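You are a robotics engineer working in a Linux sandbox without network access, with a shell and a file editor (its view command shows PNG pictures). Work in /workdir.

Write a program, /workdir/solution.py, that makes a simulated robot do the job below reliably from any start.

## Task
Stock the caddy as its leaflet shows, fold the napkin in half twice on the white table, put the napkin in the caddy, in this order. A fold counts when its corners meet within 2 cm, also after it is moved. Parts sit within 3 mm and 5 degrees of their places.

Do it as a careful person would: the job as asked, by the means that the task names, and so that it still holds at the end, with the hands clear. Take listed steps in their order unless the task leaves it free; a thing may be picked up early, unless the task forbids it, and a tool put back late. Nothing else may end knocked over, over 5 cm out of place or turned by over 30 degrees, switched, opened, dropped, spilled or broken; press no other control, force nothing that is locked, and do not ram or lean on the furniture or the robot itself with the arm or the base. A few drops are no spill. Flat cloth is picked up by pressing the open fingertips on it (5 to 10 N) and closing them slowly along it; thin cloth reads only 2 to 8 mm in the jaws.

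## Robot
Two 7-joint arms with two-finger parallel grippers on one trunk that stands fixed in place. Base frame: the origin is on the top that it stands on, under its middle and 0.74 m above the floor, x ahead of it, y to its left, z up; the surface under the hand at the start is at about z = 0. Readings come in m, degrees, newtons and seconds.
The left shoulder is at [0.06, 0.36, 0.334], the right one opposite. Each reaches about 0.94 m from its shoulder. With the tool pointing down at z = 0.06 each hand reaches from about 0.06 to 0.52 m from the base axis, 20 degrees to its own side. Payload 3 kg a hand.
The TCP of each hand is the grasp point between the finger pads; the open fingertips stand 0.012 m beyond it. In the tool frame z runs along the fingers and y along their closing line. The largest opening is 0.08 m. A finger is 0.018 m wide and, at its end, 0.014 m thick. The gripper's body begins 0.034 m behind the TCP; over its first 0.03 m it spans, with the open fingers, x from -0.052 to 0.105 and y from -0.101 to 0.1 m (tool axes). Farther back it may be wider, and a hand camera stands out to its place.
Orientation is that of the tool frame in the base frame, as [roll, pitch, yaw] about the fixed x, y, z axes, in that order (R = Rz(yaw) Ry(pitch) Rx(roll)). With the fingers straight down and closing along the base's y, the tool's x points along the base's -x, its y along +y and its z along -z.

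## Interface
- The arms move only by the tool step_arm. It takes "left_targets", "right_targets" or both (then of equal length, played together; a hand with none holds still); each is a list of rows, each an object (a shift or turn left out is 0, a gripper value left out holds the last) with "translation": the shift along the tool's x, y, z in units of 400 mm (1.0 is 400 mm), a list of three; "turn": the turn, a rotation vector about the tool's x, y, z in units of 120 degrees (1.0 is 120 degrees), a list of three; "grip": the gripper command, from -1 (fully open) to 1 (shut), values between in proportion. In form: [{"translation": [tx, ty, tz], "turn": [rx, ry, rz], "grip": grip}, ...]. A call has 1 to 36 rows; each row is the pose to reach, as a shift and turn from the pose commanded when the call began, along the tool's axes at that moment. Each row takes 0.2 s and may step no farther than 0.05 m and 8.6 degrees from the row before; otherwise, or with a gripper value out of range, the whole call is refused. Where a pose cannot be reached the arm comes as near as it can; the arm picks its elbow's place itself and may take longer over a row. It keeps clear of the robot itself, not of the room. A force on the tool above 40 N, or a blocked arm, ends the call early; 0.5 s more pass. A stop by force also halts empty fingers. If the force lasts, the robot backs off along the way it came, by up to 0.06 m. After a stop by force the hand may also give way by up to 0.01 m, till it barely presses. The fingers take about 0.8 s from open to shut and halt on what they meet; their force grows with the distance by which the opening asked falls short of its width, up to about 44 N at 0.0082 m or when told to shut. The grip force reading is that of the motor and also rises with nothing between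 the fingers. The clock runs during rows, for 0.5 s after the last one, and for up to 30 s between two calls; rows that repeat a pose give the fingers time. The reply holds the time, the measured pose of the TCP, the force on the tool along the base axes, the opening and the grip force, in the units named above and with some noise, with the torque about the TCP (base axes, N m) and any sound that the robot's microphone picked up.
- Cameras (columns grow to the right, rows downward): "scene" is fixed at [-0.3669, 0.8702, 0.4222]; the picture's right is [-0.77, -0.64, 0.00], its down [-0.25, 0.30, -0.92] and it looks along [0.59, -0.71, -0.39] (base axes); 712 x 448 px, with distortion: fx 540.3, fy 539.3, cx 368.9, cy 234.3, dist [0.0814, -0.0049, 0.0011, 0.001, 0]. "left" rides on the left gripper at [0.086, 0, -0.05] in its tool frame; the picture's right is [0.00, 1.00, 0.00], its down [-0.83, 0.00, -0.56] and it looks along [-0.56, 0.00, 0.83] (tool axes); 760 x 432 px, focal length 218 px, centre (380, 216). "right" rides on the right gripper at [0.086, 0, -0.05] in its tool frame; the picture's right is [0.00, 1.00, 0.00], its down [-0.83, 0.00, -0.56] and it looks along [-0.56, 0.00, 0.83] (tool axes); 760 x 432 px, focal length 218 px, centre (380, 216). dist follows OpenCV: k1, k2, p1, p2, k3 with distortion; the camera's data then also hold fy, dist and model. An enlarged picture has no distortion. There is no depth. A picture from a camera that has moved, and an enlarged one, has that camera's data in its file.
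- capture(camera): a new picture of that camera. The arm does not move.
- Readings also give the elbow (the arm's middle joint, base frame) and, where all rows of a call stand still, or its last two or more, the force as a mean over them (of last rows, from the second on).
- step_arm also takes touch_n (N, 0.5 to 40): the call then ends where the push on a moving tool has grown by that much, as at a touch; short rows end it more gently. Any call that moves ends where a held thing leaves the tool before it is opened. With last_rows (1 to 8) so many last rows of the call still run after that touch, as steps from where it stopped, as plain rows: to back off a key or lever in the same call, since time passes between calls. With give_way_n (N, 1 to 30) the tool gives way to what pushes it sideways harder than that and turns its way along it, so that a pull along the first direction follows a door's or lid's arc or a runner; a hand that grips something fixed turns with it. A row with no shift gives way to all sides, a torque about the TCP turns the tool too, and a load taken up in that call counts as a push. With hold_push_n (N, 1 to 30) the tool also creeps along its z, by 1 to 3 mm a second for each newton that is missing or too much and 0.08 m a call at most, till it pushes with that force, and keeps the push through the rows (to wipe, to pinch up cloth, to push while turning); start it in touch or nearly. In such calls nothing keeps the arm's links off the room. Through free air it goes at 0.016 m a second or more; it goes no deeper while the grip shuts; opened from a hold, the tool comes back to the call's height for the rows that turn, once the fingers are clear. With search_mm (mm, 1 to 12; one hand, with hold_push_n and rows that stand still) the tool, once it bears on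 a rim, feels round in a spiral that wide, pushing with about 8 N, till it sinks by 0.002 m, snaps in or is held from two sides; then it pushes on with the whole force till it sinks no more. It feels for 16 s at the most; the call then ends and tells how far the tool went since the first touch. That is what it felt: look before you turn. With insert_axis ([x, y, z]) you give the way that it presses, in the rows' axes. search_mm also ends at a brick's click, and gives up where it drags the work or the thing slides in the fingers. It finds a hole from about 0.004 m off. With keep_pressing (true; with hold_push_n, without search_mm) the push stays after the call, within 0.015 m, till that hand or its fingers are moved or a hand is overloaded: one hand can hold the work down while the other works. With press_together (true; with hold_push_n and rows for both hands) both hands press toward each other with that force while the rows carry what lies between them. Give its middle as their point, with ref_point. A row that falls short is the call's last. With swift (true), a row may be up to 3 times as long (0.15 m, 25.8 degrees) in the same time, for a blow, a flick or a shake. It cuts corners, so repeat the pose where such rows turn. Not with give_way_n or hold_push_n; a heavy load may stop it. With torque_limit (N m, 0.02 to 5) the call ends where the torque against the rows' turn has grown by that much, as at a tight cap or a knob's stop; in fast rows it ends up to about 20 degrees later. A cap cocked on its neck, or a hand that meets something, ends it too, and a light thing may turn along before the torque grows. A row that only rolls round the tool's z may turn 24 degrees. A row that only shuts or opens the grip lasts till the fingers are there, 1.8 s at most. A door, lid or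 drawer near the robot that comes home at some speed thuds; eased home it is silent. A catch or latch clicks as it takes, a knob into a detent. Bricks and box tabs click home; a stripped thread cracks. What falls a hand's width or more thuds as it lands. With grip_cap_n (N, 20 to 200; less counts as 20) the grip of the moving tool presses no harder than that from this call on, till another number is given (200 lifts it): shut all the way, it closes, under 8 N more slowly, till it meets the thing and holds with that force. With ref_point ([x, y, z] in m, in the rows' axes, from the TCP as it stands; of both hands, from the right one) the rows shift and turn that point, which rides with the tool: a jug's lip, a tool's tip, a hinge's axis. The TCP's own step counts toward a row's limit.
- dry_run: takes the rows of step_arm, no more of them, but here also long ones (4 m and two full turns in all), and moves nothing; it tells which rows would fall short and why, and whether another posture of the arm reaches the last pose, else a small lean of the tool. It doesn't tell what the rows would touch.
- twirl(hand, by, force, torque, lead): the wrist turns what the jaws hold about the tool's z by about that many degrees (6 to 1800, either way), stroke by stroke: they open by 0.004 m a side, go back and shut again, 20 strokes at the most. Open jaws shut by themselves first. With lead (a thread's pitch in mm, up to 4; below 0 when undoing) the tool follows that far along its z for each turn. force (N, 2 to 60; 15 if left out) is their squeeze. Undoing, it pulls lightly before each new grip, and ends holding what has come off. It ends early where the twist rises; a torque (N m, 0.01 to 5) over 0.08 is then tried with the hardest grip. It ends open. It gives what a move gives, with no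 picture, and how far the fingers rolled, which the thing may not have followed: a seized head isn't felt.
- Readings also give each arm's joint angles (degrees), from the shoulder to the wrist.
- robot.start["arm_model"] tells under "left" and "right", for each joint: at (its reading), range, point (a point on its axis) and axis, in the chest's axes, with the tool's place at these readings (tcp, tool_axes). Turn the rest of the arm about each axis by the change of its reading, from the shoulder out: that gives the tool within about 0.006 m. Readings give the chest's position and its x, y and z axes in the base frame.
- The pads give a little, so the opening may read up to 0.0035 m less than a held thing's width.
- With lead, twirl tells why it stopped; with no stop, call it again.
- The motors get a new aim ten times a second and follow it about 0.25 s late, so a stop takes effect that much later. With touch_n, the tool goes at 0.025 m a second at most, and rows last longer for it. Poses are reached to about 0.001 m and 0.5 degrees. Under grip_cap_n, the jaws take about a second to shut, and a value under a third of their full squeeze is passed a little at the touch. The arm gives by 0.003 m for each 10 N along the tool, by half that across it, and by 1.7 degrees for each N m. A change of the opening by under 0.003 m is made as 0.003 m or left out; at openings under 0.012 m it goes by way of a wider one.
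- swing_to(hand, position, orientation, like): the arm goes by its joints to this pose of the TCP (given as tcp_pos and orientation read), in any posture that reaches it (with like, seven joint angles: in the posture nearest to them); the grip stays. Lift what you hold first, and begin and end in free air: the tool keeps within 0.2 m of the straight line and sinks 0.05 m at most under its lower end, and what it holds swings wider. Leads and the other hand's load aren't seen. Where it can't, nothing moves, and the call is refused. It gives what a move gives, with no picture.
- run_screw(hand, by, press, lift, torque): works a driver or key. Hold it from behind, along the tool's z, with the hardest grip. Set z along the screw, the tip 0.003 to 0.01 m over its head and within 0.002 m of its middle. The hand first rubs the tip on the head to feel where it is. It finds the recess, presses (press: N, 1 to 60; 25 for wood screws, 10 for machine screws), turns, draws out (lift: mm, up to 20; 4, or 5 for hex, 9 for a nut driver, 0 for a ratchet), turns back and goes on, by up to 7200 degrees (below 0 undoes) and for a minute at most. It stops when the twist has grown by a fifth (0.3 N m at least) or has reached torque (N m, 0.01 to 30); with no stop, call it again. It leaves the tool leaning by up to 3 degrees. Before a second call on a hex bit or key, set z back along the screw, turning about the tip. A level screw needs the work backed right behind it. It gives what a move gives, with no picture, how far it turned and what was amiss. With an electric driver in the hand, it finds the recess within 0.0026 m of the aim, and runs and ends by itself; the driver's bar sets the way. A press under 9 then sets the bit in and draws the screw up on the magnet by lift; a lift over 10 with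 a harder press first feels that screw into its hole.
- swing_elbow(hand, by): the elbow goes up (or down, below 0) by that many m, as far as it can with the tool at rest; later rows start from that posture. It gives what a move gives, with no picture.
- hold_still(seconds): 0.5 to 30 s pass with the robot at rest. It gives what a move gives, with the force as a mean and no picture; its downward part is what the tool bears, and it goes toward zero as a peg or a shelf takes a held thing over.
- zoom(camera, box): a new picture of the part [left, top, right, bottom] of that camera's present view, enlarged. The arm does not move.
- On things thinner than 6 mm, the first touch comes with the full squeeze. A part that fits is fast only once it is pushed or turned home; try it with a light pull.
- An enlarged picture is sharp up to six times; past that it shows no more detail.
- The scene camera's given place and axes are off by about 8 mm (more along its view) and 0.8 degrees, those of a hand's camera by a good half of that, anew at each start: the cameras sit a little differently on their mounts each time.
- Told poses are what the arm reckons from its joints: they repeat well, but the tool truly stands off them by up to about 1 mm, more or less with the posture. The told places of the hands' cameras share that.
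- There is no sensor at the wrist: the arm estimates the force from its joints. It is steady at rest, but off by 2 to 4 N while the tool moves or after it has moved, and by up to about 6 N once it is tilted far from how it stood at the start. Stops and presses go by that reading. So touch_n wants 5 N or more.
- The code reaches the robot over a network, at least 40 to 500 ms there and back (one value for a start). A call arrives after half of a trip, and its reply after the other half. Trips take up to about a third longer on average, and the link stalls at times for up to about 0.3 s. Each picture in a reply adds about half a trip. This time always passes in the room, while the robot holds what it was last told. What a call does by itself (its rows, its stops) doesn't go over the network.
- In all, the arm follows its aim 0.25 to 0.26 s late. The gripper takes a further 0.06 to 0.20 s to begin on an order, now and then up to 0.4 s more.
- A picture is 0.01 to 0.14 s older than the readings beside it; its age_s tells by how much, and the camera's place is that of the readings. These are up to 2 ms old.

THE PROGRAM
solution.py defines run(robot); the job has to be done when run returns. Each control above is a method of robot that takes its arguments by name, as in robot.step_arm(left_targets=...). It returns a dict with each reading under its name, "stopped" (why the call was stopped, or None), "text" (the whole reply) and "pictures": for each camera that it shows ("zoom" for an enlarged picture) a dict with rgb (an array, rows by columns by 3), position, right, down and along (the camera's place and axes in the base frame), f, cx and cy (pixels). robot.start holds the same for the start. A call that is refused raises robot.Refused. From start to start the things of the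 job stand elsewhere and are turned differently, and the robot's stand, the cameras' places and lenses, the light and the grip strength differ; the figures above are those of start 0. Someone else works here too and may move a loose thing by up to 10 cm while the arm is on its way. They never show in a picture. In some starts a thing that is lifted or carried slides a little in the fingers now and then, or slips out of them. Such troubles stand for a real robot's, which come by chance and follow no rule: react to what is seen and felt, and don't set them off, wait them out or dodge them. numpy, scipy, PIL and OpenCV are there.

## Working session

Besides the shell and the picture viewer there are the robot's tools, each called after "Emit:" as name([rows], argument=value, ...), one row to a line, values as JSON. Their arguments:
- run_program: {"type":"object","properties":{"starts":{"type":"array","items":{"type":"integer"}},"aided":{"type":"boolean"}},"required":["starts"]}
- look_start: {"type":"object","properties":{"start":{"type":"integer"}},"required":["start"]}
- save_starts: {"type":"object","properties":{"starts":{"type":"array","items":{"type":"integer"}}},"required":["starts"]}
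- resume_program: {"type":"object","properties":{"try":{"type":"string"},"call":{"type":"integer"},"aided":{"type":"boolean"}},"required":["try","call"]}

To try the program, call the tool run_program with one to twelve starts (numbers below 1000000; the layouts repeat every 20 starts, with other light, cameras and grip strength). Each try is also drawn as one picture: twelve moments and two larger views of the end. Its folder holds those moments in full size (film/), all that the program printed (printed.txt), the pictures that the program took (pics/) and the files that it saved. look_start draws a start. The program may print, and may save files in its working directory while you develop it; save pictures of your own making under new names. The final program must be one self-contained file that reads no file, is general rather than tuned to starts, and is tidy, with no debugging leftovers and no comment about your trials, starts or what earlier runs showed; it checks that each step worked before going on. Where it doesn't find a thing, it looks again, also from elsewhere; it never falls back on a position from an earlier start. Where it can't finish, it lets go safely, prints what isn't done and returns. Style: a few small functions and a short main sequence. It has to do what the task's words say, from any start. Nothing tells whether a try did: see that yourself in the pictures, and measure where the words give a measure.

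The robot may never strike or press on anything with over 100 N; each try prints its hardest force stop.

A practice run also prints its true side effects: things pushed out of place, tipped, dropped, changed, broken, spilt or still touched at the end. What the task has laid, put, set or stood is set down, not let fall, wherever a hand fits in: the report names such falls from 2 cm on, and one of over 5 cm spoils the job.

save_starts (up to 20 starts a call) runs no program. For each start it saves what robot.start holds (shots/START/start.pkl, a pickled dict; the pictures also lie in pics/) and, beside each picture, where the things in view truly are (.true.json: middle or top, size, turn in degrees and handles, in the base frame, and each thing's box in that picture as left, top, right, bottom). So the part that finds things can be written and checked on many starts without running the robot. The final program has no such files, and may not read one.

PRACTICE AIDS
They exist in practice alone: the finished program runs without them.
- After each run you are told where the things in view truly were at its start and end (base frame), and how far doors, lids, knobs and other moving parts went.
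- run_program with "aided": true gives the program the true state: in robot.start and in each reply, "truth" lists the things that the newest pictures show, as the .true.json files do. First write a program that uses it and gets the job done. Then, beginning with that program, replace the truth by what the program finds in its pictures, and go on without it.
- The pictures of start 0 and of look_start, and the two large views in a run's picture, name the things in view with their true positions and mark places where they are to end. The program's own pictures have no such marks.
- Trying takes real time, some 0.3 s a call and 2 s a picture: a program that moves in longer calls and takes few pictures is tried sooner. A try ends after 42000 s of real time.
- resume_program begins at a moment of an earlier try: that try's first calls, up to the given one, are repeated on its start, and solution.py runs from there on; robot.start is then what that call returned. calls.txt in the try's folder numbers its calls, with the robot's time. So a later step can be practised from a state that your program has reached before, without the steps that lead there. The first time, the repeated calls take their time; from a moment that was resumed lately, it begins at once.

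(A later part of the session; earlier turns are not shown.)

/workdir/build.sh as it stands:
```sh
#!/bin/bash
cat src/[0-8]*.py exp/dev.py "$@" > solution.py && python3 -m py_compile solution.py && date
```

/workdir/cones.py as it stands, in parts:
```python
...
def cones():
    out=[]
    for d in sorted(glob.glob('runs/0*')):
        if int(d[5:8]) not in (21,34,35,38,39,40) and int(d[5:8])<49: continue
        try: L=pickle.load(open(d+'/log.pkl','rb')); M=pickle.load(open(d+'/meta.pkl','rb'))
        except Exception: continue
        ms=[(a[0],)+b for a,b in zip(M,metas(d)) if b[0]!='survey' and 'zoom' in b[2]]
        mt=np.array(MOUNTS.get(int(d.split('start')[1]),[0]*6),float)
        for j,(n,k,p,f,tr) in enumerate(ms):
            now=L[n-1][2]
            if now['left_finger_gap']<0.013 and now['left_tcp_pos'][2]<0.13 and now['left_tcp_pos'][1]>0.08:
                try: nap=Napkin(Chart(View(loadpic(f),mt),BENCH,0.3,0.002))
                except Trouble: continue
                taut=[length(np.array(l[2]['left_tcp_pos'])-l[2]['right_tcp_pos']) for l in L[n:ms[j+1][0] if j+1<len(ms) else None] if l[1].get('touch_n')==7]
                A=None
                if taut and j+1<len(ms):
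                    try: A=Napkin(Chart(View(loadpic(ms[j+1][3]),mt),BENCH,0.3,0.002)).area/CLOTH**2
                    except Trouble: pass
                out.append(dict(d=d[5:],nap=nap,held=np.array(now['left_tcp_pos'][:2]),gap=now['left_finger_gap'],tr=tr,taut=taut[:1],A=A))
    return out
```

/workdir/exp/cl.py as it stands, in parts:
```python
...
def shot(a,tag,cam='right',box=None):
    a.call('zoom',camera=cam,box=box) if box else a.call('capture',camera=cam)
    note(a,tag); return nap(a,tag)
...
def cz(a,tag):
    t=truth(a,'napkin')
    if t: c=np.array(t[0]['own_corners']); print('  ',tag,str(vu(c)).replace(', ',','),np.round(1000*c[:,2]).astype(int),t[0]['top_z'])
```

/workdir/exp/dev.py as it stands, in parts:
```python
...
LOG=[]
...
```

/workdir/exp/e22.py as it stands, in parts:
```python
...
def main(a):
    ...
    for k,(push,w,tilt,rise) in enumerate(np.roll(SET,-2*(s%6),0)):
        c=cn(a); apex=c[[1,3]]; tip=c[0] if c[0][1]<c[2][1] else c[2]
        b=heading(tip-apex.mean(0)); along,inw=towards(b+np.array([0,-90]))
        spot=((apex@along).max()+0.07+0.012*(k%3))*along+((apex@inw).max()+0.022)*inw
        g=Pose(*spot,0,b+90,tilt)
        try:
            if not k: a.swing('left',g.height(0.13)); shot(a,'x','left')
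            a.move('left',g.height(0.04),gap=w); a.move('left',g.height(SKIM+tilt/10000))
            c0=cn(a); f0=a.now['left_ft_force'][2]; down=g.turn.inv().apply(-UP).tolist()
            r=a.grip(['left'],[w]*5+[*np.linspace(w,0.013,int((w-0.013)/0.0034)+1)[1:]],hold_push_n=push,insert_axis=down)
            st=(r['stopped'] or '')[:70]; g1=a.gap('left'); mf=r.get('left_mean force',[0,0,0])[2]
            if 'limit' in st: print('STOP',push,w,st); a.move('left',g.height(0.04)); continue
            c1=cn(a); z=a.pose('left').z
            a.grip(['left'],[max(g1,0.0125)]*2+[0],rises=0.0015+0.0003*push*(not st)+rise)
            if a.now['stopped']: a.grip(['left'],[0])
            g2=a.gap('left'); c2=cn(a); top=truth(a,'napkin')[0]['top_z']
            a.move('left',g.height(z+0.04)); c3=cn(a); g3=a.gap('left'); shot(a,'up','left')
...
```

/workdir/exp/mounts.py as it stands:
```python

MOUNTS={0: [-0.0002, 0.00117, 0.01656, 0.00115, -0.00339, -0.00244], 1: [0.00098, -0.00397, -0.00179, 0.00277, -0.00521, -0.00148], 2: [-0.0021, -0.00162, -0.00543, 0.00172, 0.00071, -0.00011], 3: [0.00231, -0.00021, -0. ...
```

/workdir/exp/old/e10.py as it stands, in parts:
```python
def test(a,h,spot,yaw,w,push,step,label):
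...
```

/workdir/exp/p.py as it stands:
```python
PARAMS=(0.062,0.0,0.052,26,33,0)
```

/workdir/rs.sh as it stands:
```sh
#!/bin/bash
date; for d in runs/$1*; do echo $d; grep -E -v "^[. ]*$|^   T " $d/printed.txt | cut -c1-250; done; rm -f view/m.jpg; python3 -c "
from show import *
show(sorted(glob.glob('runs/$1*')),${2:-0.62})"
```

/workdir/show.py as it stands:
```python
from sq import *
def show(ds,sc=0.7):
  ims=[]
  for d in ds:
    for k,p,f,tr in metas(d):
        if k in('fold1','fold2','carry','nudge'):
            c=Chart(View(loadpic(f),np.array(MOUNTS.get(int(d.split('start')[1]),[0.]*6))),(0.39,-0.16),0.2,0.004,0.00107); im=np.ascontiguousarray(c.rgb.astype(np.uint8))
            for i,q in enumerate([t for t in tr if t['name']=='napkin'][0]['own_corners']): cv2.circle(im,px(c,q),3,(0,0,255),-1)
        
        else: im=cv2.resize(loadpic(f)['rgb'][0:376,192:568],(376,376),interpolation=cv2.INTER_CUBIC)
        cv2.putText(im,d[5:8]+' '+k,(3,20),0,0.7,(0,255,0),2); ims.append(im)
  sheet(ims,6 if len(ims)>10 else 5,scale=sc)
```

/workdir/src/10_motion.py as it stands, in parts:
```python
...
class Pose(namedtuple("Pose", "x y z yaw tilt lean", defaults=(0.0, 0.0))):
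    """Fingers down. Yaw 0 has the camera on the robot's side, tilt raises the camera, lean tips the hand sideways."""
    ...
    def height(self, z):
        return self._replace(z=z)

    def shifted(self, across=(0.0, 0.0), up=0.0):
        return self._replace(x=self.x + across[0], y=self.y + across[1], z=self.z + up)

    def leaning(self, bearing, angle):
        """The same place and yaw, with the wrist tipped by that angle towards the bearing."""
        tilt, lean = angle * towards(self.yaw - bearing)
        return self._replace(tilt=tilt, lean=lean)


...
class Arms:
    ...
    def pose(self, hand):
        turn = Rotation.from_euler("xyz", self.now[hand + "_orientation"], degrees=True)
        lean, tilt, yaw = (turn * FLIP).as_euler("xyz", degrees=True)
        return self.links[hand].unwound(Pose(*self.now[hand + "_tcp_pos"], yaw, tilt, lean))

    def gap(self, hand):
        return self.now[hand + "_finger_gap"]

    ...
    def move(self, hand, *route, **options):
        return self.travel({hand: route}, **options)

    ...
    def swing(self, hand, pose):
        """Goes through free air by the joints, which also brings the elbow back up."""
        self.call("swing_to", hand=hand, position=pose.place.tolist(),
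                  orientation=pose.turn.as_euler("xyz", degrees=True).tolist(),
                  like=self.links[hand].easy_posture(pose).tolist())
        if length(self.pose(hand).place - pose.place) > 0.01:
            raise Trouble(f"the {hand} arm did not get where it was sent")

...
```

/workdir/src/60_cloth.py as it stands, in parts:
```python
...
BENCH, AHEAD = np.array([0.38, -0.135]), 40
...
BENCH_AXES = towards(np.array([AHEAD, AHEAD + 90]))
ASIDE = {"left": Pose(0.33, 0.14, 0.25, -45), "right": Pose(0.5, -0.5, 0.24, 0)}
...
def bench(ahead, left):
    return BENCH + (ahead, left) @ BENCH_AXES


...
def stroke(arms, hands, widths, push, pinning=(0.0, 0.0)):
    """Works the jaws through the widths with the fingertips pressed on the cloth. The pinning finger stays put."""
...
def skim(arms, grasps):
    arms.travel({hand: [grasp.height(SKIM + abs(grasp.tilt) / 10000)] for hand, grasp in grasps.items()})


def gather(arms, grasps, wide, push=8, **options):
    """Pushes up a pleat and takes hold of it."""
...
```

View /workdir/view/m.jpg

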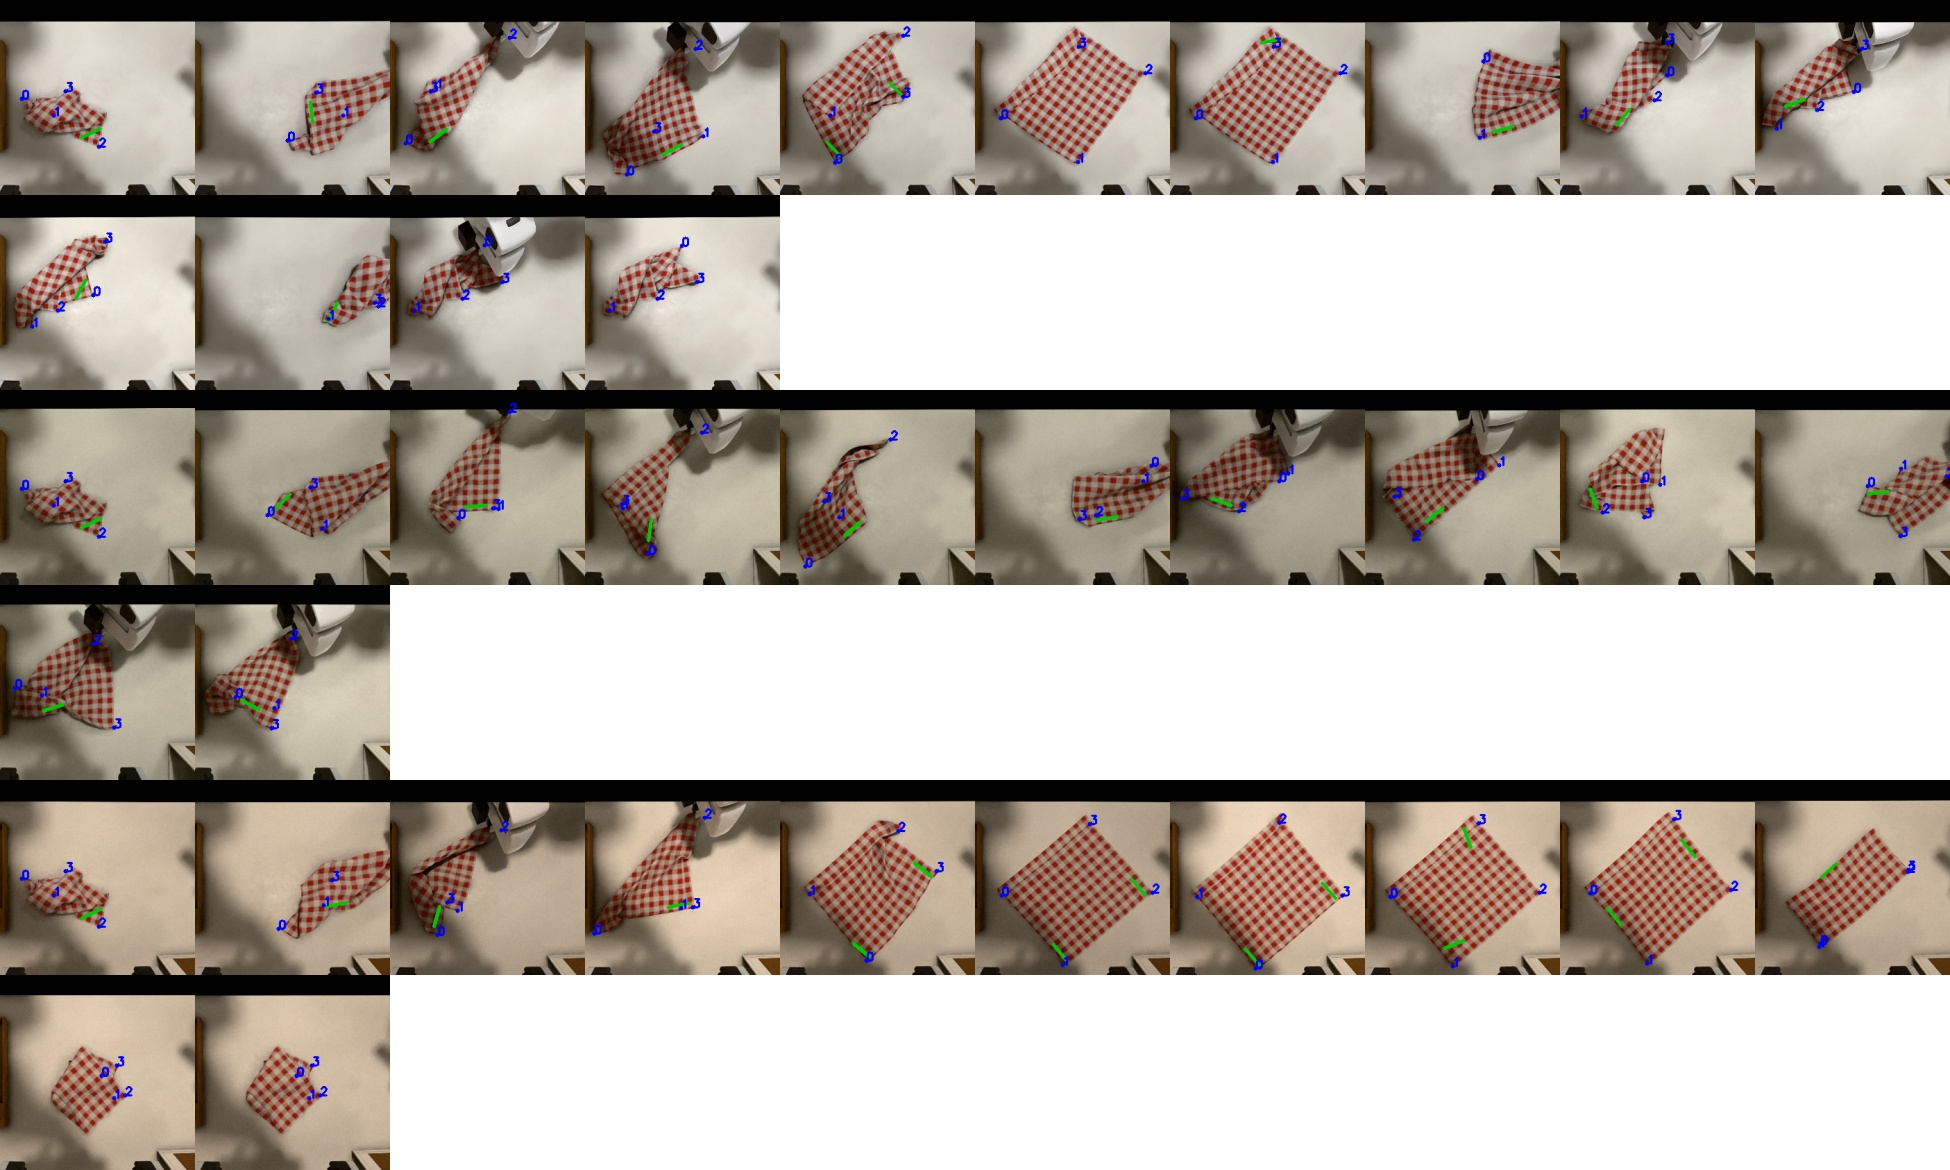

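```bash
cd /workdir
cat > exp/v.py <<'E'
def log(a,n):
    keep=a.now
    for _,kw,now in LOG[n:]:
        if 'left_targets' in kw: a.now=now; cz(a,'%.1f/%.0f F%.0f z%.1f %s'%(1000*now['left_finger_gap'],now['left_grasp_force'],now['left_ft_force'][2],1000*now['left_tcp_pos'][2],'!' if now['stopped'] else ''))
    a.now=keep
def edge(a,v,lean,push,depth=0.046):
    w=depth+0.012; p=Pose(*bench(0.076-depth+w/2,v),0.045,-50).leaning(AHEAD,lean)
    a.swing('left',p.height(0.1)); a.move('left',p,gap=w); n=len(LOG)
    gather(a,{'left':p},w,push,pinning=-BENCH_AXES[0]); shot(a,'edge','left')
    a.move('left',a.pose('left').shifted(up=0.07),speed=0.12); log(a,n); shot(a,'up','left')
def box(a,v,w,push,end,tilt=33):
    p=Pose(*bench(0.05,v),0.045,40,tilt)
    a.swing('left',p.height(0.1)); a.move('left',p,gap=w); n=len(LOG); skim(a,{'left':p})
    for _ in range(3):
        s=stroke(a,['left'],(w,end),push); w=a.gap('left')
        if w<end+0.004: break
    shot(a,'box','left')
    a.move('left',a.pose('left').shifted(up=0.07),speed=0.12); log(a,n); shot(a,'up','left')
def main(a):
    global CAP
    CAP=1000; a.swing('right',ASIDE['right']); test(a)
E
echo "def test(a): edge(a,-0.02,1.5,14)" > exp/p.py; ./build.sh exp/mounts.py exp/cl.py exp/v.py exp/p.py
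```

```text
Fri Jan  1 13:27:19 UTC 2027
```

Emit:
resume_program(try="038_start1", call=79, aided=true)

```text
start 1: the program ran to its end; ended at 211 s after 15 calls; force stops 0; side effects: tc napkin is still touched; picture: runs/058_start1/film.png
truly, at the start (base frame, m): white salt shaker middle [0.402, -0.447, 0.04], turned 90.0 degrees; black pepper shaker middle [0.402, -0.52, 0.04], turned 90.0 degrees; hot sauce bottle middle [0.402, -0.593, 0.064], turned -90.0 degrees; honey pot middle [0.328, -0.56, 0.031], turned 90.0 degrees; honey pot lid middle [0.328, -0.48, 0.021], turned 90.0 degrees; steel shaker cap middle [0.254, -0.447, 0.014], turned 90.0 degrees; steel shaker cap middle [0.254, -0.52, 0.014], turned 90.0 degrees; black sauce cap middle [0.254, -0.593, 0.015], turned 90.0 degrees; napkin middle [0.411, -0.239, 0.024], its own corners [[0.364, -0.354, 0.004], [0.411, -0.261, 0.001], [0.502, -0.132, 0.001], [0.342, -0.228, 0.006]], 22% lying open; white table top [0.365, -0.085, 0.0], turned -90.0 degrees; caddy top [0.328, -0.52, 0.006], turned -90.0 degrees; wooden table caddy middle [0.357, -0.52, 0.011], turned -90.0 degrees; leaflet middle [0.632, 0.268, 0.133], turned -95.0 degrees
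truly, at the end (base frame, m): white salt shaker middle [0.402, -0.447, 0.04], turned 90.0 degrees; black pepper shaker middle [0.402, -0.52, 0.04], turned 90.0 degrees; hot sauce bottle middle [0.402, -0.593, 0.064], turned -90.0 degrees; honey pot middle [0.328, -0.56, 0.031], turned 90.0 degrees; honey pot lid middle [0.328, -0.48, 0.021], turned 90.0 degrees; steel shaker cap middle [0.254, -0.447, 0.014], turned 90.0 degrees; steel shaker cap middle [0.254, -0.52, 0.014], turned 90.0 degrees; black sauce cap middle [0.254, -0.593, 0.015], turned 90.0 degrees; napkin middle [0.404, -0.14, 0.022], its own corners [[0.549, -0.177, 0.001], [0.426, -0.014, 0.007], [0.413, 0.01, 0.001], [0.54, -0.173, 0.002]], 39% lying open; white table top [0.365, -0.085, 0.0], turned -90.0 degrees; caddy top [0.328, -0.52, 0.006], turned -90.0 degrees; wooden table caddy middle [0.357, -0.52, 0.011], turned -90.0 degrees; leaflet middle [0.632, 0.268, 0.133], turned -95.0 degrees
```

```bash
cd /workdir && echo "def test(a): box(a,-0.009,0.07,10,0.013)" > exp/p.py; ./build.sh exp/mounts.py exp/cl.py exp/v.py exp/p.py
```

```text
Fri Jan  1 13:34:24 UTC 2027
```

Emit:
resume_program(try="038_start1", call=79, aided=true)

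```text
start 1: the program ran to its end; ended at 184 s after 8 calls; force stops 0; side effects: tc napkin is still touched; picture: runs/059_start1/film.png
truly, at the start (base frame, m): white salt shaker middle [0.402, -0.447, 0.04], turned 90.0 degrees; black pepper shaker middle [0.402, -0.52, 0.04], turned 90.0 degrees; hot sauce bottle middle [0.402, -0.593, 0.064], turned -90.0 degrees; honey pot middle [0.328, -0.56, 0.031], turned 90.0 degrees; honey pot lid middle [0.328, -0.48, 0.021], turned 90.0 degrees; steel shaker cap middle [0.254, -0.447, 0.014], turned 90.0 degrees; steel shaker cap middle [0.254, -0.52, 0.014], turned 90.0 degrees; black sauce cap middle [0.254, -0.593, 0.015], turned 90.0 degrees; napkin middle [0.411, -0.239, 0.024], its own corners [[0.364, -0.354, 0.004], [0.411, -0.261, 0.001], [0.502, -0.132, 0.001], [0.342, -0.228, 0.006]], 22% lying open; white table top [0.365, -0.085, 0.0], turned -90.0 degrees; caddy top [0.328, -0.52, 0.006], turned -90.0 degrees; wooden table caddy middle [0.357, -0.52, 0.011], turned -90.0 degrees; leaflet middle [0.632, 0.268, 0.133], turned -95.0 degrees
truly, at the end (base frame, m): white salt shaker middle [0.402, -0.447, 0.04], turned 90.0 degrees; black pepper shaker middle [0.402, -0.52, 0.04], turned 90.0 degrees; hot sauce bottle middle [0.402, -0.593, 0.064], turned -90.0 degrees; honey pot middle [0.328, -0.56, 0.031], turned 90.0 degrees; honey pot lid middle [0.328, -0.48, 0.021], turned 90.0 degrees; steel shaker cap middle [0.254, -0.447, 0.014], turned 90.0 degrees; steel shaker cap middle [0.254, -0.52, 0.014], turned 90.0 degrees; black sauce cap middle [0.254, -0.593, 0.015], turned 90.0 degrees; napkin middle [0.399, -0.142, 0.014], its own corners [[0.549, -0.156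, 0.001], [0.419, -0.011, 0.001], [0.366, 0.017, 0.001], [0.547, -0.196, 0.001]], 46% lying open; white table top [0.365, -0.085, 0.0], turned -90.0 degrees; caddy top [0.328, -0.52, 0.006], turned -90.0 degrees; wooden table caddy middle [0.357, -0.52, 0.011], turned -90.0 degrees; leaflet middle [0.632, 0.268, 0.133], turned -95.0 degrees
```

```bash
cd /workdir && ./rs.sh "05[89]" 0.8
```

```text
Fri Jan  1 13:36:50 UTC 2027
runs/058_start1
   reshut [('left', 0.0072, 8.5)]
   reshut [('left', 0.0045, 8.1)]
   reshut [('left', 0.0027, 12.7)]
   pinch ('left', [37, -22], -50, 0, 0.0033, 4) 210
   57.9/0 F1 z18.4  [[75,-188],[76,141],[70,150],[74,-180]] [2 3 1 1] 0.017
   12.9/2 F14 z13.4  [[87,-173],[83,129],[78,140],[85,-154]] [1 3 1 1] 0.023
   7.2/8 F6 z14.9  [[88,-170],[82,124],[78,138],[86,-152]] [1 3 1 1] 0.028
   11.4/0 F1 z16.1  [[88,-170],[81,123],[78,137],[86,-150]] [1 3 1 1] 0.028
   4.5/8 F3 z16.9  [[88,-170],[82,120],[81,133],[86,-151]] [1 3 1 1] 0.031
   8.7/0 F2 z15.8  [[88,-170],[83,121],[81,133],[86,-150]] [1 3 1 1] 0.029
   2.7/13 F3 z16.3  [[89,-168],[85,119],[82,132],[86,-152]] [1 3 1 1] 0.03
   10.8/0 F2 z16.2  [[89,-168],[85,120],[82,132],[86,-152]] [1 3 1 1] 0.026
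   3.3/4 F2 z16.8  [[88,-169],[85,119],[83,131],[86,-153]] [1 3 1 1] 0.029
   3.0/4 F-1 z81.3  [[103,-140],[113,63],[118,90],[98,-132]] [1 7 1 2] 0.093
real 324.43340849876404 13:33:27
runs/059_start1
   69.9/0 F2 z22.6  [[75,-188],[76,141],[70,150],[74,-180]] [2 3 1 1] 0.017
   14.4/6 F8 z16.8  [[100,-150],[95,104],[88,119],[89,-154]] [1 2 1 1] 0.026
   14.1/6 F-2 z82.7  [[116,-125],[110,70],[87,125],[89,-154]] [1 1 1 1] 0.089
real 87.2954843044281 13:36:08
```

View /workdir/view/m.jpg

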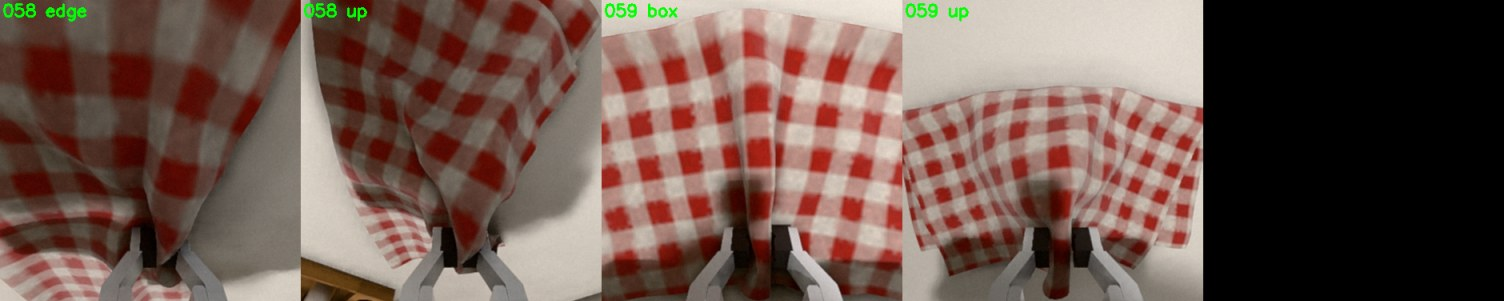

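```bash
cd /workdir && ls && wc -l src/* && cat src/60_cloth.py
```

```text
__pycache__
build.sh
chk.py
cones.py
cs.sh
dry.py
ev.sh
exp
jl.py
kin.py
leaf.py
lg.py
mont.py
names.py
off.py
pics
pr.sh
rs.sh
runs
sh.sh
shots
show.py
solution.py
sq.py
src
src_bak_ctx11
st.py
start0
strain.py
sub.py
t1.py
t2.py
t3.py
tools_truth.py
view
viz.py
  227 src/10_motion.py
   79 src/20_sight.py
   52 src/30_parts.py
  106 src/35_partsight.py
  157 src/40_stock.py
   75 src/50_clothsight.py
  391 src/60_cloth.py
 1087 total


# ---------------------------------------------------------------- handling the napkin

# The part of the table that both hands reach, the heading along which they draw the cloth side by side,
# and the bounds that they keep to while they work on it.
BENCH, AHEAD = np.array([0.38, -0.135]), 40
BOUNDS = np.float32([(0.12, -0.2), (0.3, -0.4), (0.78, -0.4), (0.78, -0.06), (0.54, -0.045), (0.54, 0.165), (0.12, 0.165)])
BENCH_AXES = towards(np.array([AHEAD, AHEAD + 90]))
ASIDE = {"left": Pose(0.33, 0.14, 0.25, -45), "right": Pose(0.5, -0.5, 0.24, 0)}
OVERVIEW = Pose(0.51, -0.21, 0.29, 0, 30)
SKIM, PLEAT, HANG = 0.019, 0.049, 0.145
OPEN_HAND = hand_points(WIDEST)


def bench(ahead, left):
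    return BENCH + (ahead, left) @ BENCH_AXES


def see_napkin(arms):
    arms.swing("right", OVERVIEW)
    return Napkin(Chart(look(arms, BENCH, 0.28, 0), BENCH, 0.3, 0.002))


def eased(arms, hand, grasp):
    """Near its own shoulder an arm cannot press lightly, so the wrist is tipped away from it as far as needed."""
    outward = grasp.spot - arms.links[hand].shoulder
    tilt = 280 * max(0.432 - length(outward), 0) / np.cos(np.radians(grasp.yaw - heading(outward)))
    return grasp._replace(tilt=tilt)


def clear_of_left(arms, grasp):
    """Whether the right hand and forearm would keep off the left hand."""
    left, forearm = arms.pose("left"), np.linspace(arms.links["right"].shoulder, grasp.spot)
    hands = [pose.place + pose.turn.apply(OPEN_HAND) for pose in (left, grasp)]
    return cdist(*hands).min() > 0.05 and length(forearm - left.spot).min() > 0.115


def workable(arms, hand, grasp):
    """Whether the hand has room for a pinch, at a spot where none has just failed."""
    links = arms.links[hand]
    spots = (grasp.place + grasp.turn.apply(OPEN_HAND))[:, :2]
    return (-14 < grasp.tilt < 37 and length(grasp.spot - links.shoulder) < 0.76
            and abs(wrapped(grasp.yaw - links.middle_yaw(grasp.spot))) < 155
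            and all(length(grasp.spot - spot) > 0.05 for spot in arms.failed_spots[-4:])
            and all(cv2.pointPolygonTest(BOUNDS, spot, False) > 0 for spot in spots)
            and (arms.gap("left") > 0.03 or clear_of_left(arms, grasp)))


def first_workable(arms, hand, napkin, grasps):
    grasps = (eased(arms, hand, grasp) for grasp in grasps if napkin.bears(grasp))
    return next((grasp for grasp in grasps if workable(arms, hand, grasp)), None)


def check_hold(arms, hands):
    if not all(0.0011 < arms.gap(hand) < 0.02 for hand in hands):
        raise Trouble("the napkin is not between the fingers")


def shut(arms, hands, rise=0.0):
    """Eases off the table and shuts the jaws. Where the cloth halts them early, they bite again."""
    gap = max(map(arms.gap, hands))
    arms.grip(hands, [gap, gap, gap / 2, 0], rises=rise)
    for wider in (0.004, 0.004, 0.008):
        loose = [hand for hand in hands if arms.now[hand + "_grasp_force"] < 13 or arms.gap(hand) > 0.006]
        if loose:
            print('   reshut',[(h,arms.gap(h),arms.now[h+'_grasp_force']) for h in loose]) #DEBUG
            arms.grip(loose, [max(map(arms.gap, loose)) + wider])
            arms.grip(loose, [0])
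    print('   pinch',*[(h,vu(arms.pose(h).spot),round(arms.pose(h).yaw),round(arms.pose(h).tilt),arms.gap(h),round(arms.now[h+'_grasp_force'])) for h in hands],round(arms.now['time_s'])) #DEBUG
    check_hold(arms, hands)


def stroke(arms, hands, widths, push, pinning=(0.0, 0.0)):
    """Works the jaws through the widths with the fingertips pressed on the cloth. The pinning finger stays put."""
    gaps = [widths[0]] * 5
    for width in widths[1:]:
        gaps += [*np.linspace(gaps[-1], width, int(abs(gaps[-1] - width) / 0.0036) + 2)[1:]]
    shifts, down = np.outer(gaps[0] - np.array(gaps), pinning) / 2, arms.pose([*hands][-1]).turn.inv().apply(-UP)
    stopped = arms.grip(hands, gaps, shifts, hold_push_n=push, insert_axis=down.tolist())["stopped"]
    if stopped and "left the tool" not in stopped:
        raise Trouble(f"a pinch ended early: {stopped}")
    return stopped


def skim(arms, grasps):
    arms.travel({hand: [grasp.height(SKIM + abs(grasp.tilt) / 10000)] for hand, grasp in grasps.items()})


def gather(arms, grasps, wide, push=8, **options):
    """Pushes up a pleat and takes hold of it."""
    skim(arms, grasps)
    for _ in range(3):
        stopped = stroke(arms, grasps, (wide, 0.013), push, **options)
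        wide = max(map(arms.gap, grasps))
        if wide < 0.022:
            break
    shut(arms, grasps, 0.0015 + 0.0003 * push * (not stopped))


def hover(arms, grasps, gap):
    if None in grasps.values():
        raise Trouble("the napkin cannot be handled where it lies")
    for hand, grasp in grasps.items():
        arms.swing(hand, grasp.height(0.13))
    arms.travel({hand: [grasp.height(0.045)] for hand, grasp in grasps.items()}, gap=gap)


def pinch(arms, grasps, **options):
    arms.failed_spots += [grasp.spot for grasp in grasps.values() if grasp]
    hover(arms, grasps, PLEAT)
    gather(arms, grasps, PLEAT, **options)
    arms.failed_spots.clear()


def lift(arms, poses):
    arms.travel({hand: [arms.pose(hand).shifted(up=0.06), pose] for hand, pose in poses.items()}, speed=0.16, ease=3)


def trail(arms, ends, bearing, steps, **options):
    """Moves the cloth along the bearing by steps that are given as distances behind and above the ends."""
    arms.travel({hand: [end.shifted(-back * towards(bearing), up) for back, up in steps]
                 for hand, end in ends.items()}, **options)
    check_hold(arms, ends)


def lay_halves(arms, ends, bearing, hang=HANG):
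    """Lays down cloth that hangs in two halves. A calm, shallow landing keeps their hems from tucking under."""
    trail(arms, ends, bearing, [(hang + 0.09, hang + 0.03)], speed=0.14, ease=3)
    landing = [(hang + 0.08, hang + 0.01), (hang - 0.03, hang - 0.03), (0.02, 0.012), (0, 0)]
    trail(arms, ends, bearing, landing, speed=0.11, ease=3)
    cz(arms,'landed') #DEBUG
    lay_over(arms, SIDE, bearing, 0.05)


def span(arms):
    return length(arms.pose("left").place - arms.pose("right").place)


def abreast(arms, middle, z, bearing, apart):
    """Where both hands get when they move as one, to face the bearing on either side of a spot."""
    turn = wrapped(bearing + 90 - heading(arms.pose("left").spot - arms.pose("right").spot))
    return {hand: Pose(*(middle + side * apart / 2 * towards(bearing + 90)), z, arms.pose(hand).yaw + turn)
            for hand, side in SIDE.items()}


def lay_taut(arms, z, releasing):
    """Pulls the cloth taut between the hands, swings its lower edge out and draws it towards the robot."""
    aloft = bench(0.085, -0.01), 0.35, AHEAD
    lift(arms, abreast(arms, *aloft, max(span(arms) - 0.015, 0.2)))
    check_hold(arms, SIDE)
    arms.travel({hand: [pose] for hand, pose in abreast(arms, *aloft, 0.44).items()}, speed=0.02, touch_n=7)
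    print('   taut %.3f'%span(arms),[round(float(arms.now[h+'_ft_force'][:2]@BENCH_AXES[1])) for h in SIDE]) #DEBUG
    apart = span(arms) - 0.007
    slant = np.interp(apart, (0.305, 0.335), (0, 1))
    bearing, hang = AHEAD + 18 * slant, 0.265 - 0.05 * slant
    end = bench(0.11 * slant - 0.115, -0.167 - 0.075 * slant) + apart / 2 * towards(bearing + 90)
    landing = [(hang, hang + 0.04), (hang - 0.04, hang - 0.025), (0.02, 0.012), (0, 0)]
    trail(arms, abreast(arms, end, max(z, 0.022 + 0.03 * slant), bearing, apart), bearing + 180, landing, speed=0.18)
    lay_over(arms, releasing, bearing + 180, 0.035)
    let_go(arms, releasing)


def lay_over(arms, hands, bearing, sweep):
    """The jaws open, and the rear finger tips the standing pleat over ahead."""
    shifts = np.outer([0.005, 0.015, 0.025, (0.015 + sweep) / 2, sweep], towards(bearing))
    arms.grip(hands, [0.02, 0.04, 0.04, 0.04, 0.04], shifts, [0, 0, 0.002, 0.008, 0.02])


def let_go(arms, hands):
    """Sets down what the hands hold and raises them."""
    holding = [hand for hand in hands if arms.gap(hand) < 0.03]
    astray = {hand: arms.pose(hand) for hand in holding if max(arms.pose(hand)[1:3]) > 0.08}
    with suppress(Trouble):
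        arms.travel({hand: [pose._replace(y=min(pose.y, 0.05), z=0.06)] for hand, pose in astray.items()}, speed=0.12)
    if holding:
        arms.grip(holding, [0.04], rises=0.004)
    low = {hand: arms.pose(hand) for hand in hands if arms.pose(hand).z < 0.12}
    outward = np.clip(max([0, *((BENCH - pose.spot) @ BENCH_AXES[0] - 0.05 for pose in low.values())]), 0, 0.08)
    arms.travel({hand: [pose.height(0.05)] for hand, pose in low.items() if pose.z < 0.04})
    with suppress(Trouble):
        arms.travel({hand: [pose.shifted(up=0.04), pose.shifted(outward * BENCH_AXES[0]).height(0.15)]
                     for hand, pose in low.items()}, gap=WIDEST)


def stand_back(arms):
    """Frees both hands and takes the left one out of the picture."""
    let_go(arms, SIDE)
    way = ASIDE["left"].spot - arms.pose("left").spot
    with suppress(Trouble):
        if span(arms) < 0.2:
            arms.move("left", arms.pose("left").shifted(0.45 * way, 0.03))
    if length(arms.pose("left").place - ASIDE["left"].place) > 0.01:
        arms.swing("left", ASIDE["left"])


def edge_grasps(hand, edges, score):
    """Pinches that close along the outline, the best first."""
    return [Pose(*(edge.spot + 0.015 * towards(edge.inward)), 0, wrapped(edge.inward, -60 * SIDE[hand], 180))
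            for edge in sorted(edges, key=score, reverse=True)]


def draw_out(arms, heaped):
    """Trails the cloth over the table from the left hand. A heap first hangs, so that its lowest corner comes last."""
    yaw = AHEAD - 90
    route = [arms.pose("left").height(0.07)]
    if heaped:
        far = Pose(*bench(0.01, -0.165), 0.475, yaw).leaning(AHEAD + 90, 25)
        arms.move("left", route.pop().height(0.13), far.shifted(0.015 * BENCH_AXES[1]))
        arms.move("left", far, speed=0.01)
    route += [Pose(*bench(0.115, 0.22), 0.09, yaw), Pose(*bench(0.135, 0.27), 0.08, yaw - 20)]
    arms.move("left", *route, speed=0.14)
    check_hold(arms, ["left"])


def first_hold(arms, napkin):
    """A corner for the left hand, the leftmost one if the cloth lies open, or else an outlying piece of hem."""
    pull = BENCH_AXES[1] * (0 if napkin.heaped else 3)
    corners = [Pose(*(tip.spot + depth * towards(tip.inward)), 0, tip.inward + turn)
               for tip in sorted(napkin.tips(), key=lambda tip: -tip.merit - tip.spot @ pull) if tip.merit > 0.2
               for depth, turn in product((0.04, 0.052), (0, 180))]
    hems = edge_grasps("left", napkin.edges(), lambda edge: edge.merit + 2 * length(edge.spot - napkin.middle))
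    return first_workable(arms, "left", napkin, corners + hems)


def second_hold(arms, napkin):
    """A piece of hem by a corner next to the held one. Near the opposite corner, the halves would hang together."""
    held = arms.pose("left").spot
    farthest = min(length(napkin.outline - held).max() - 0.07, CLOTH)
    corners = [tip.spot for tip in napkin.tips() if tip.merit > 0.3 and 0.22 < length(tip.spot - held) < farthest]

    def score(edge):
        away = length(edge.spot - held)
        by_corner = any(length(edge.spot - corner) < 0.06 for corner in corners)
        return edge.merit + 0.3 * by_corner - 5 * max(away - farthest, 0.24 - away, 0)

    edges = [edge for edge in napkin.edges() if length(edge.spot - held) > 0.215]
    return first_workable(arms, "right", napkin, edge_grasps("right", edges, score))


def shake_out(arms, napkin):
    """The left hand keeps a corner while the right one tries hems, till the cloth falls open between them."""
    arms.swing("right", ASIDE["right"])
    pinch(arms, {"left": first_hold(arms, napkin)})
    draw_out(arms, napkin.heaped)
    arms.failed_spots.append(arms.pose("left").spot)
    for laid in range(3):
        napkin = see_napkin(arms)
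        if laid and not napkin.heaped:
            return
        pinch(arms, {"right": second_hold(arms, napkin)})
        lay_taut(arms, 0.05, ["right"])


def side_holds(arms, napkin):
    """A pinch for each hand at the ends of a long straight side that faces away from the robot, if there is one."""
    for right, left in napkin.sides():
        bearing, grasps = heading(left - right), {}
        for hand, end in (("right", right), ("left", left)):
            spots = napkin.nearest(end - SIDE[hand] * np.arange(0.016, 0.12, 0.004)[:, None] * towards(bearing))
            grasps[hand] = first_workable(arms, hand, napkin, [
                Pose(*(spot + 0.034 * towards(bearing + 90)), 0, bearing - 180) for spot in spots])
        if (all(grasps.values()) and abs(wrapped(bearing - AHEAD - 80)) < 40
                and length(grasps["left"].spot - grasps["right"].spot) > 0.205):
            return grasps
    return None


def shape(napkin, ahead, across, stray):
    """The napkin's corners, if it lies as a rectangle with its sides in those ranges, else None."""
    corners = napkin.frame(AHEAD)
    sides, (least, most) = length(np.roll(corners, -1, 0) - corners), np.transpose([ahead, across] * 2)
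    strays = [*length(napkin.nearest(corners) - corners),
              *(abs(cv2.pointPolygonTest(np.float32(corners), spot, True)) for spot in napkin.outline)]
    if (sides>least-0.05).all(): print('   shape',np.round(1000*sides).astype(int).tolist(),np.round(1000*np.array(strays[:4])).astype(int).tolist(),round(1000*max(strays[4:])),'dg',round(1000*float(np.diff(length(corners[:2]-corners[2:]))[0]))) #DEBUG
    return corners if np.all((least < sides) & (sides < most)) and max(strays) < stray else None


def lying(arms, ahead, across, stray):
    """Stands back and gives the napkin's corners, provided that it has that shape."""
    stand_back(arms)
    corners = shape(see_napkin(arms), ahead, across, stray)
    if corners is None:
        raise Trouble("the napkin does not lie straight")
    return corners


def spread(arms):
    """Shakes the napkin out, then smooths it by one hem and by the opposite one till it lies square."""
    smoothed = 0
    for _ in range(14):
        stand_back(arms)
        napkin = see_napkin(arms)
        if smoothed >= 2 and shape(napkin, (0.278, 0.335), (0.316, 0.342), 0.008 + 0.002 * smoothed) is not None:
            return napkin
        if arms.now['time_s']>GIVE_UP: raise RuntimeError('no spread') #DEBUG
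        grasps = None if napkin.heaped or smoothed > 4 else side_holds(arms, napkin)
        with suppress(Trouble):
            if grasps:
                pinch(arms, grasps)
                lay_taut(arms, 0.022, SIDE)
                smoothed += 1
            else:
                smoothed = 0
                shake_out(arms, napkin)
    raise Trouble("the napkin would not lie open")


def square_up(arms, napkin):
    """Strokes the napkin outwards along its shorter diagonal, so that its halves will match."""
    corners = napkin.frame(AHEAD)
    skew = (corners[2] - corners[1]) @ (corners[1:3].sum(0) - corners[::3].sum(0))
    print('   skew %.1f'%np.degrees(skew/0.33/0.59)) #DEBUG
    tips = dict(zip(("right", "left"), corners[1::2] if skew > 0 else corners[::2]))
    way, ends = towards(heading(tips["left"] - tips["right"])), {}
    for hand, tip in tips.items():
        spots = tip - SIDE[hand] * np.outer(np.arange(0.05, 0.15, 0.005), way)
        ends[hand] = first_workable(arms, hand, napkin, [
            Pose(*spot, 0, heading(spot - arms.links[hand].shoulder)) for spot in spots])
    hover(arms, ends, 0.032)
    skim(arms, {hand: end.shifted(-SIDE[hand] * 0.014 * way) for hand, end in ends.items()})
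    arms.travel({hand: [arms.pose(hand)] * 6 + [end.height(arms.pose(hand).z)] for hand, end in ends.items()},
                speed=0.012, hold_push_n=8)
    cz(arms,'ironed'); print('   ',[arms.now[h+'_ft_force'] for h in SIDE]) #DEBUG


def fold_first(arms, corners):
    """Lifted by the middles of two opposite hems, the napkin hangs in halves and is laid down so."""
    grasps = {}
    for hand, near, far in (("right", *corners[:2]), ("left", *corners[:1:-1])):
        along, left = towards(heading(far - near) + np.array([0, 90]))
        grasp = Pose(*(far - CLOTH / 2 * along - SIDE[hand] * 0.014 * left), 0, heading(-left))
        grasps[hand] = eased(arms, hand, grasp)
    pinch(arms, grasps)
    apart = span(arms) + 0.003
    lift(arms, abreast(arms, bench(0.03, -0.025), HANG + 0.05, AHEAD, apart))
    shot(arms,'hang1') #DEBUG
    lay_halves(arms, abreast(arms, bench(-0.072, -0.022), 0.022, AHEAD, apart), AHEAD + 180)


def raise_ridge(arms, crease, hem):
    """The left hand puckers the crease and pinches the hems, pressing hard so that the lower layer comes along."""
    arms.swing("left", crease.height(0.13))
    arms.move("left", crease, gap=PLEAT)
    skim(arms, {"left": crease})
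    stroke(arms, ["left"], (PLEAT, 0.029), 8)
    cz(arms,'crease') #DEBUG
    arms.move("left", crease, hem, gap=0.05)
    gather(arms, {"left": hem}, 0.05, 20)


def fold_second(arms, corners):
    """A ridge is raised across the middle, at the first crease and at the hems, and both hands lift it."""
    bearing = heading(corners[2:].sum(0) - corners[:2].sum(0)) - 90
    along, left = towards(bearing + np.array([0, 90]))
    hem = Pose(*(corners[1:3].mean(0) - 0.028 * along), 0.045, bearing, 33)
    crease = Pose(*(hem.spot - 0.125 * along), 0.017, bearing)
    arms.move("right", crease.shifted(0.03 * along - 0.24 * left, 0.17), gap=0.04)
    raise_ridge(arms, crease.height(hem.z), hem)
    shot(arms,'pinch2','left'); cz(arms,'hem') #DEBUG
    over = crease.shifted(-0.016 * along, 0.028)
    arms.move("right", over.shifted(-0.08 * left, 0.015), over, crease.shifted(-0.008 * along, 0.012))
    arms.move("right", crease, speed=0.08)
    shut(arms, ["right"])
    cz(arms,'both') #DEBUG
    ends = {"left": Pose(*bench(0.065, -0.115), 0.023, AHEAD, 33), "right": Pose(*bench(-0.06, -0.115), 0.02, AHEAD)}
    lift(arms, {hand: end.shifted(0.12 * left, HANG + 0.03) for hand, end in ends.items()})
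    shot(arms,'hang2'); cz(arms,'hang') #DEBUG
    lay_halves(arms, ends, AHEAD - 90)


def stow(arms, corners, caddy):
    """Takes the folded napkin by its second crease and draws it low over the caddy's rim into the tray."""
    yaw = heading(corners[1] - corners[0])
    inward = towards(yaw + 90)
    grasp = Pose(*(corners[:2].mean(0) + 0.01 * inward), 0, yaw, 20)
    pinch(arms, {"right": grasp}, pinning=inward)
    shot(arms,'pinch3') #DEBUG
    gate = Pose(*caddy.spot(TRAY_MIDDLE + (-0.015, 0.17)), 0.062, caddy.angle - 18, 20)
    inside = Pose(*caddy.spot(TRAY_MIDDLE + (0, -0.01)), 0.062, caddy.angle, 20, -8)
    end = Pose(*caddy.spot(TRAY_MIDDLE + (0, -0.04)), 0.035, caddy.angle, 20, -14)
    arms.move("right", grasp.height(0.03), gate, speed=0.07)
    shot(arms,'gate') #DEBUG
    if DRY: arms.move('right',gate.height(0.04)); lay_over(arms,['right'],-90,0.035); return stand_back(arms) #DEBUG
    arms.move("right", inside, speed=0.07)
    shot(arms,'inside') #DEBUG
    arms.move("right", end, speed=0.07)
    shot(arms,'end') #DEBUG
    check_hold(arms, ["right"])
    lay_over(arms, ["right"], caddy.angle - 90, 0.025)
    arms.move("right", arms.pose("right").shifted(up=0.05), end.height(0.2))
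```

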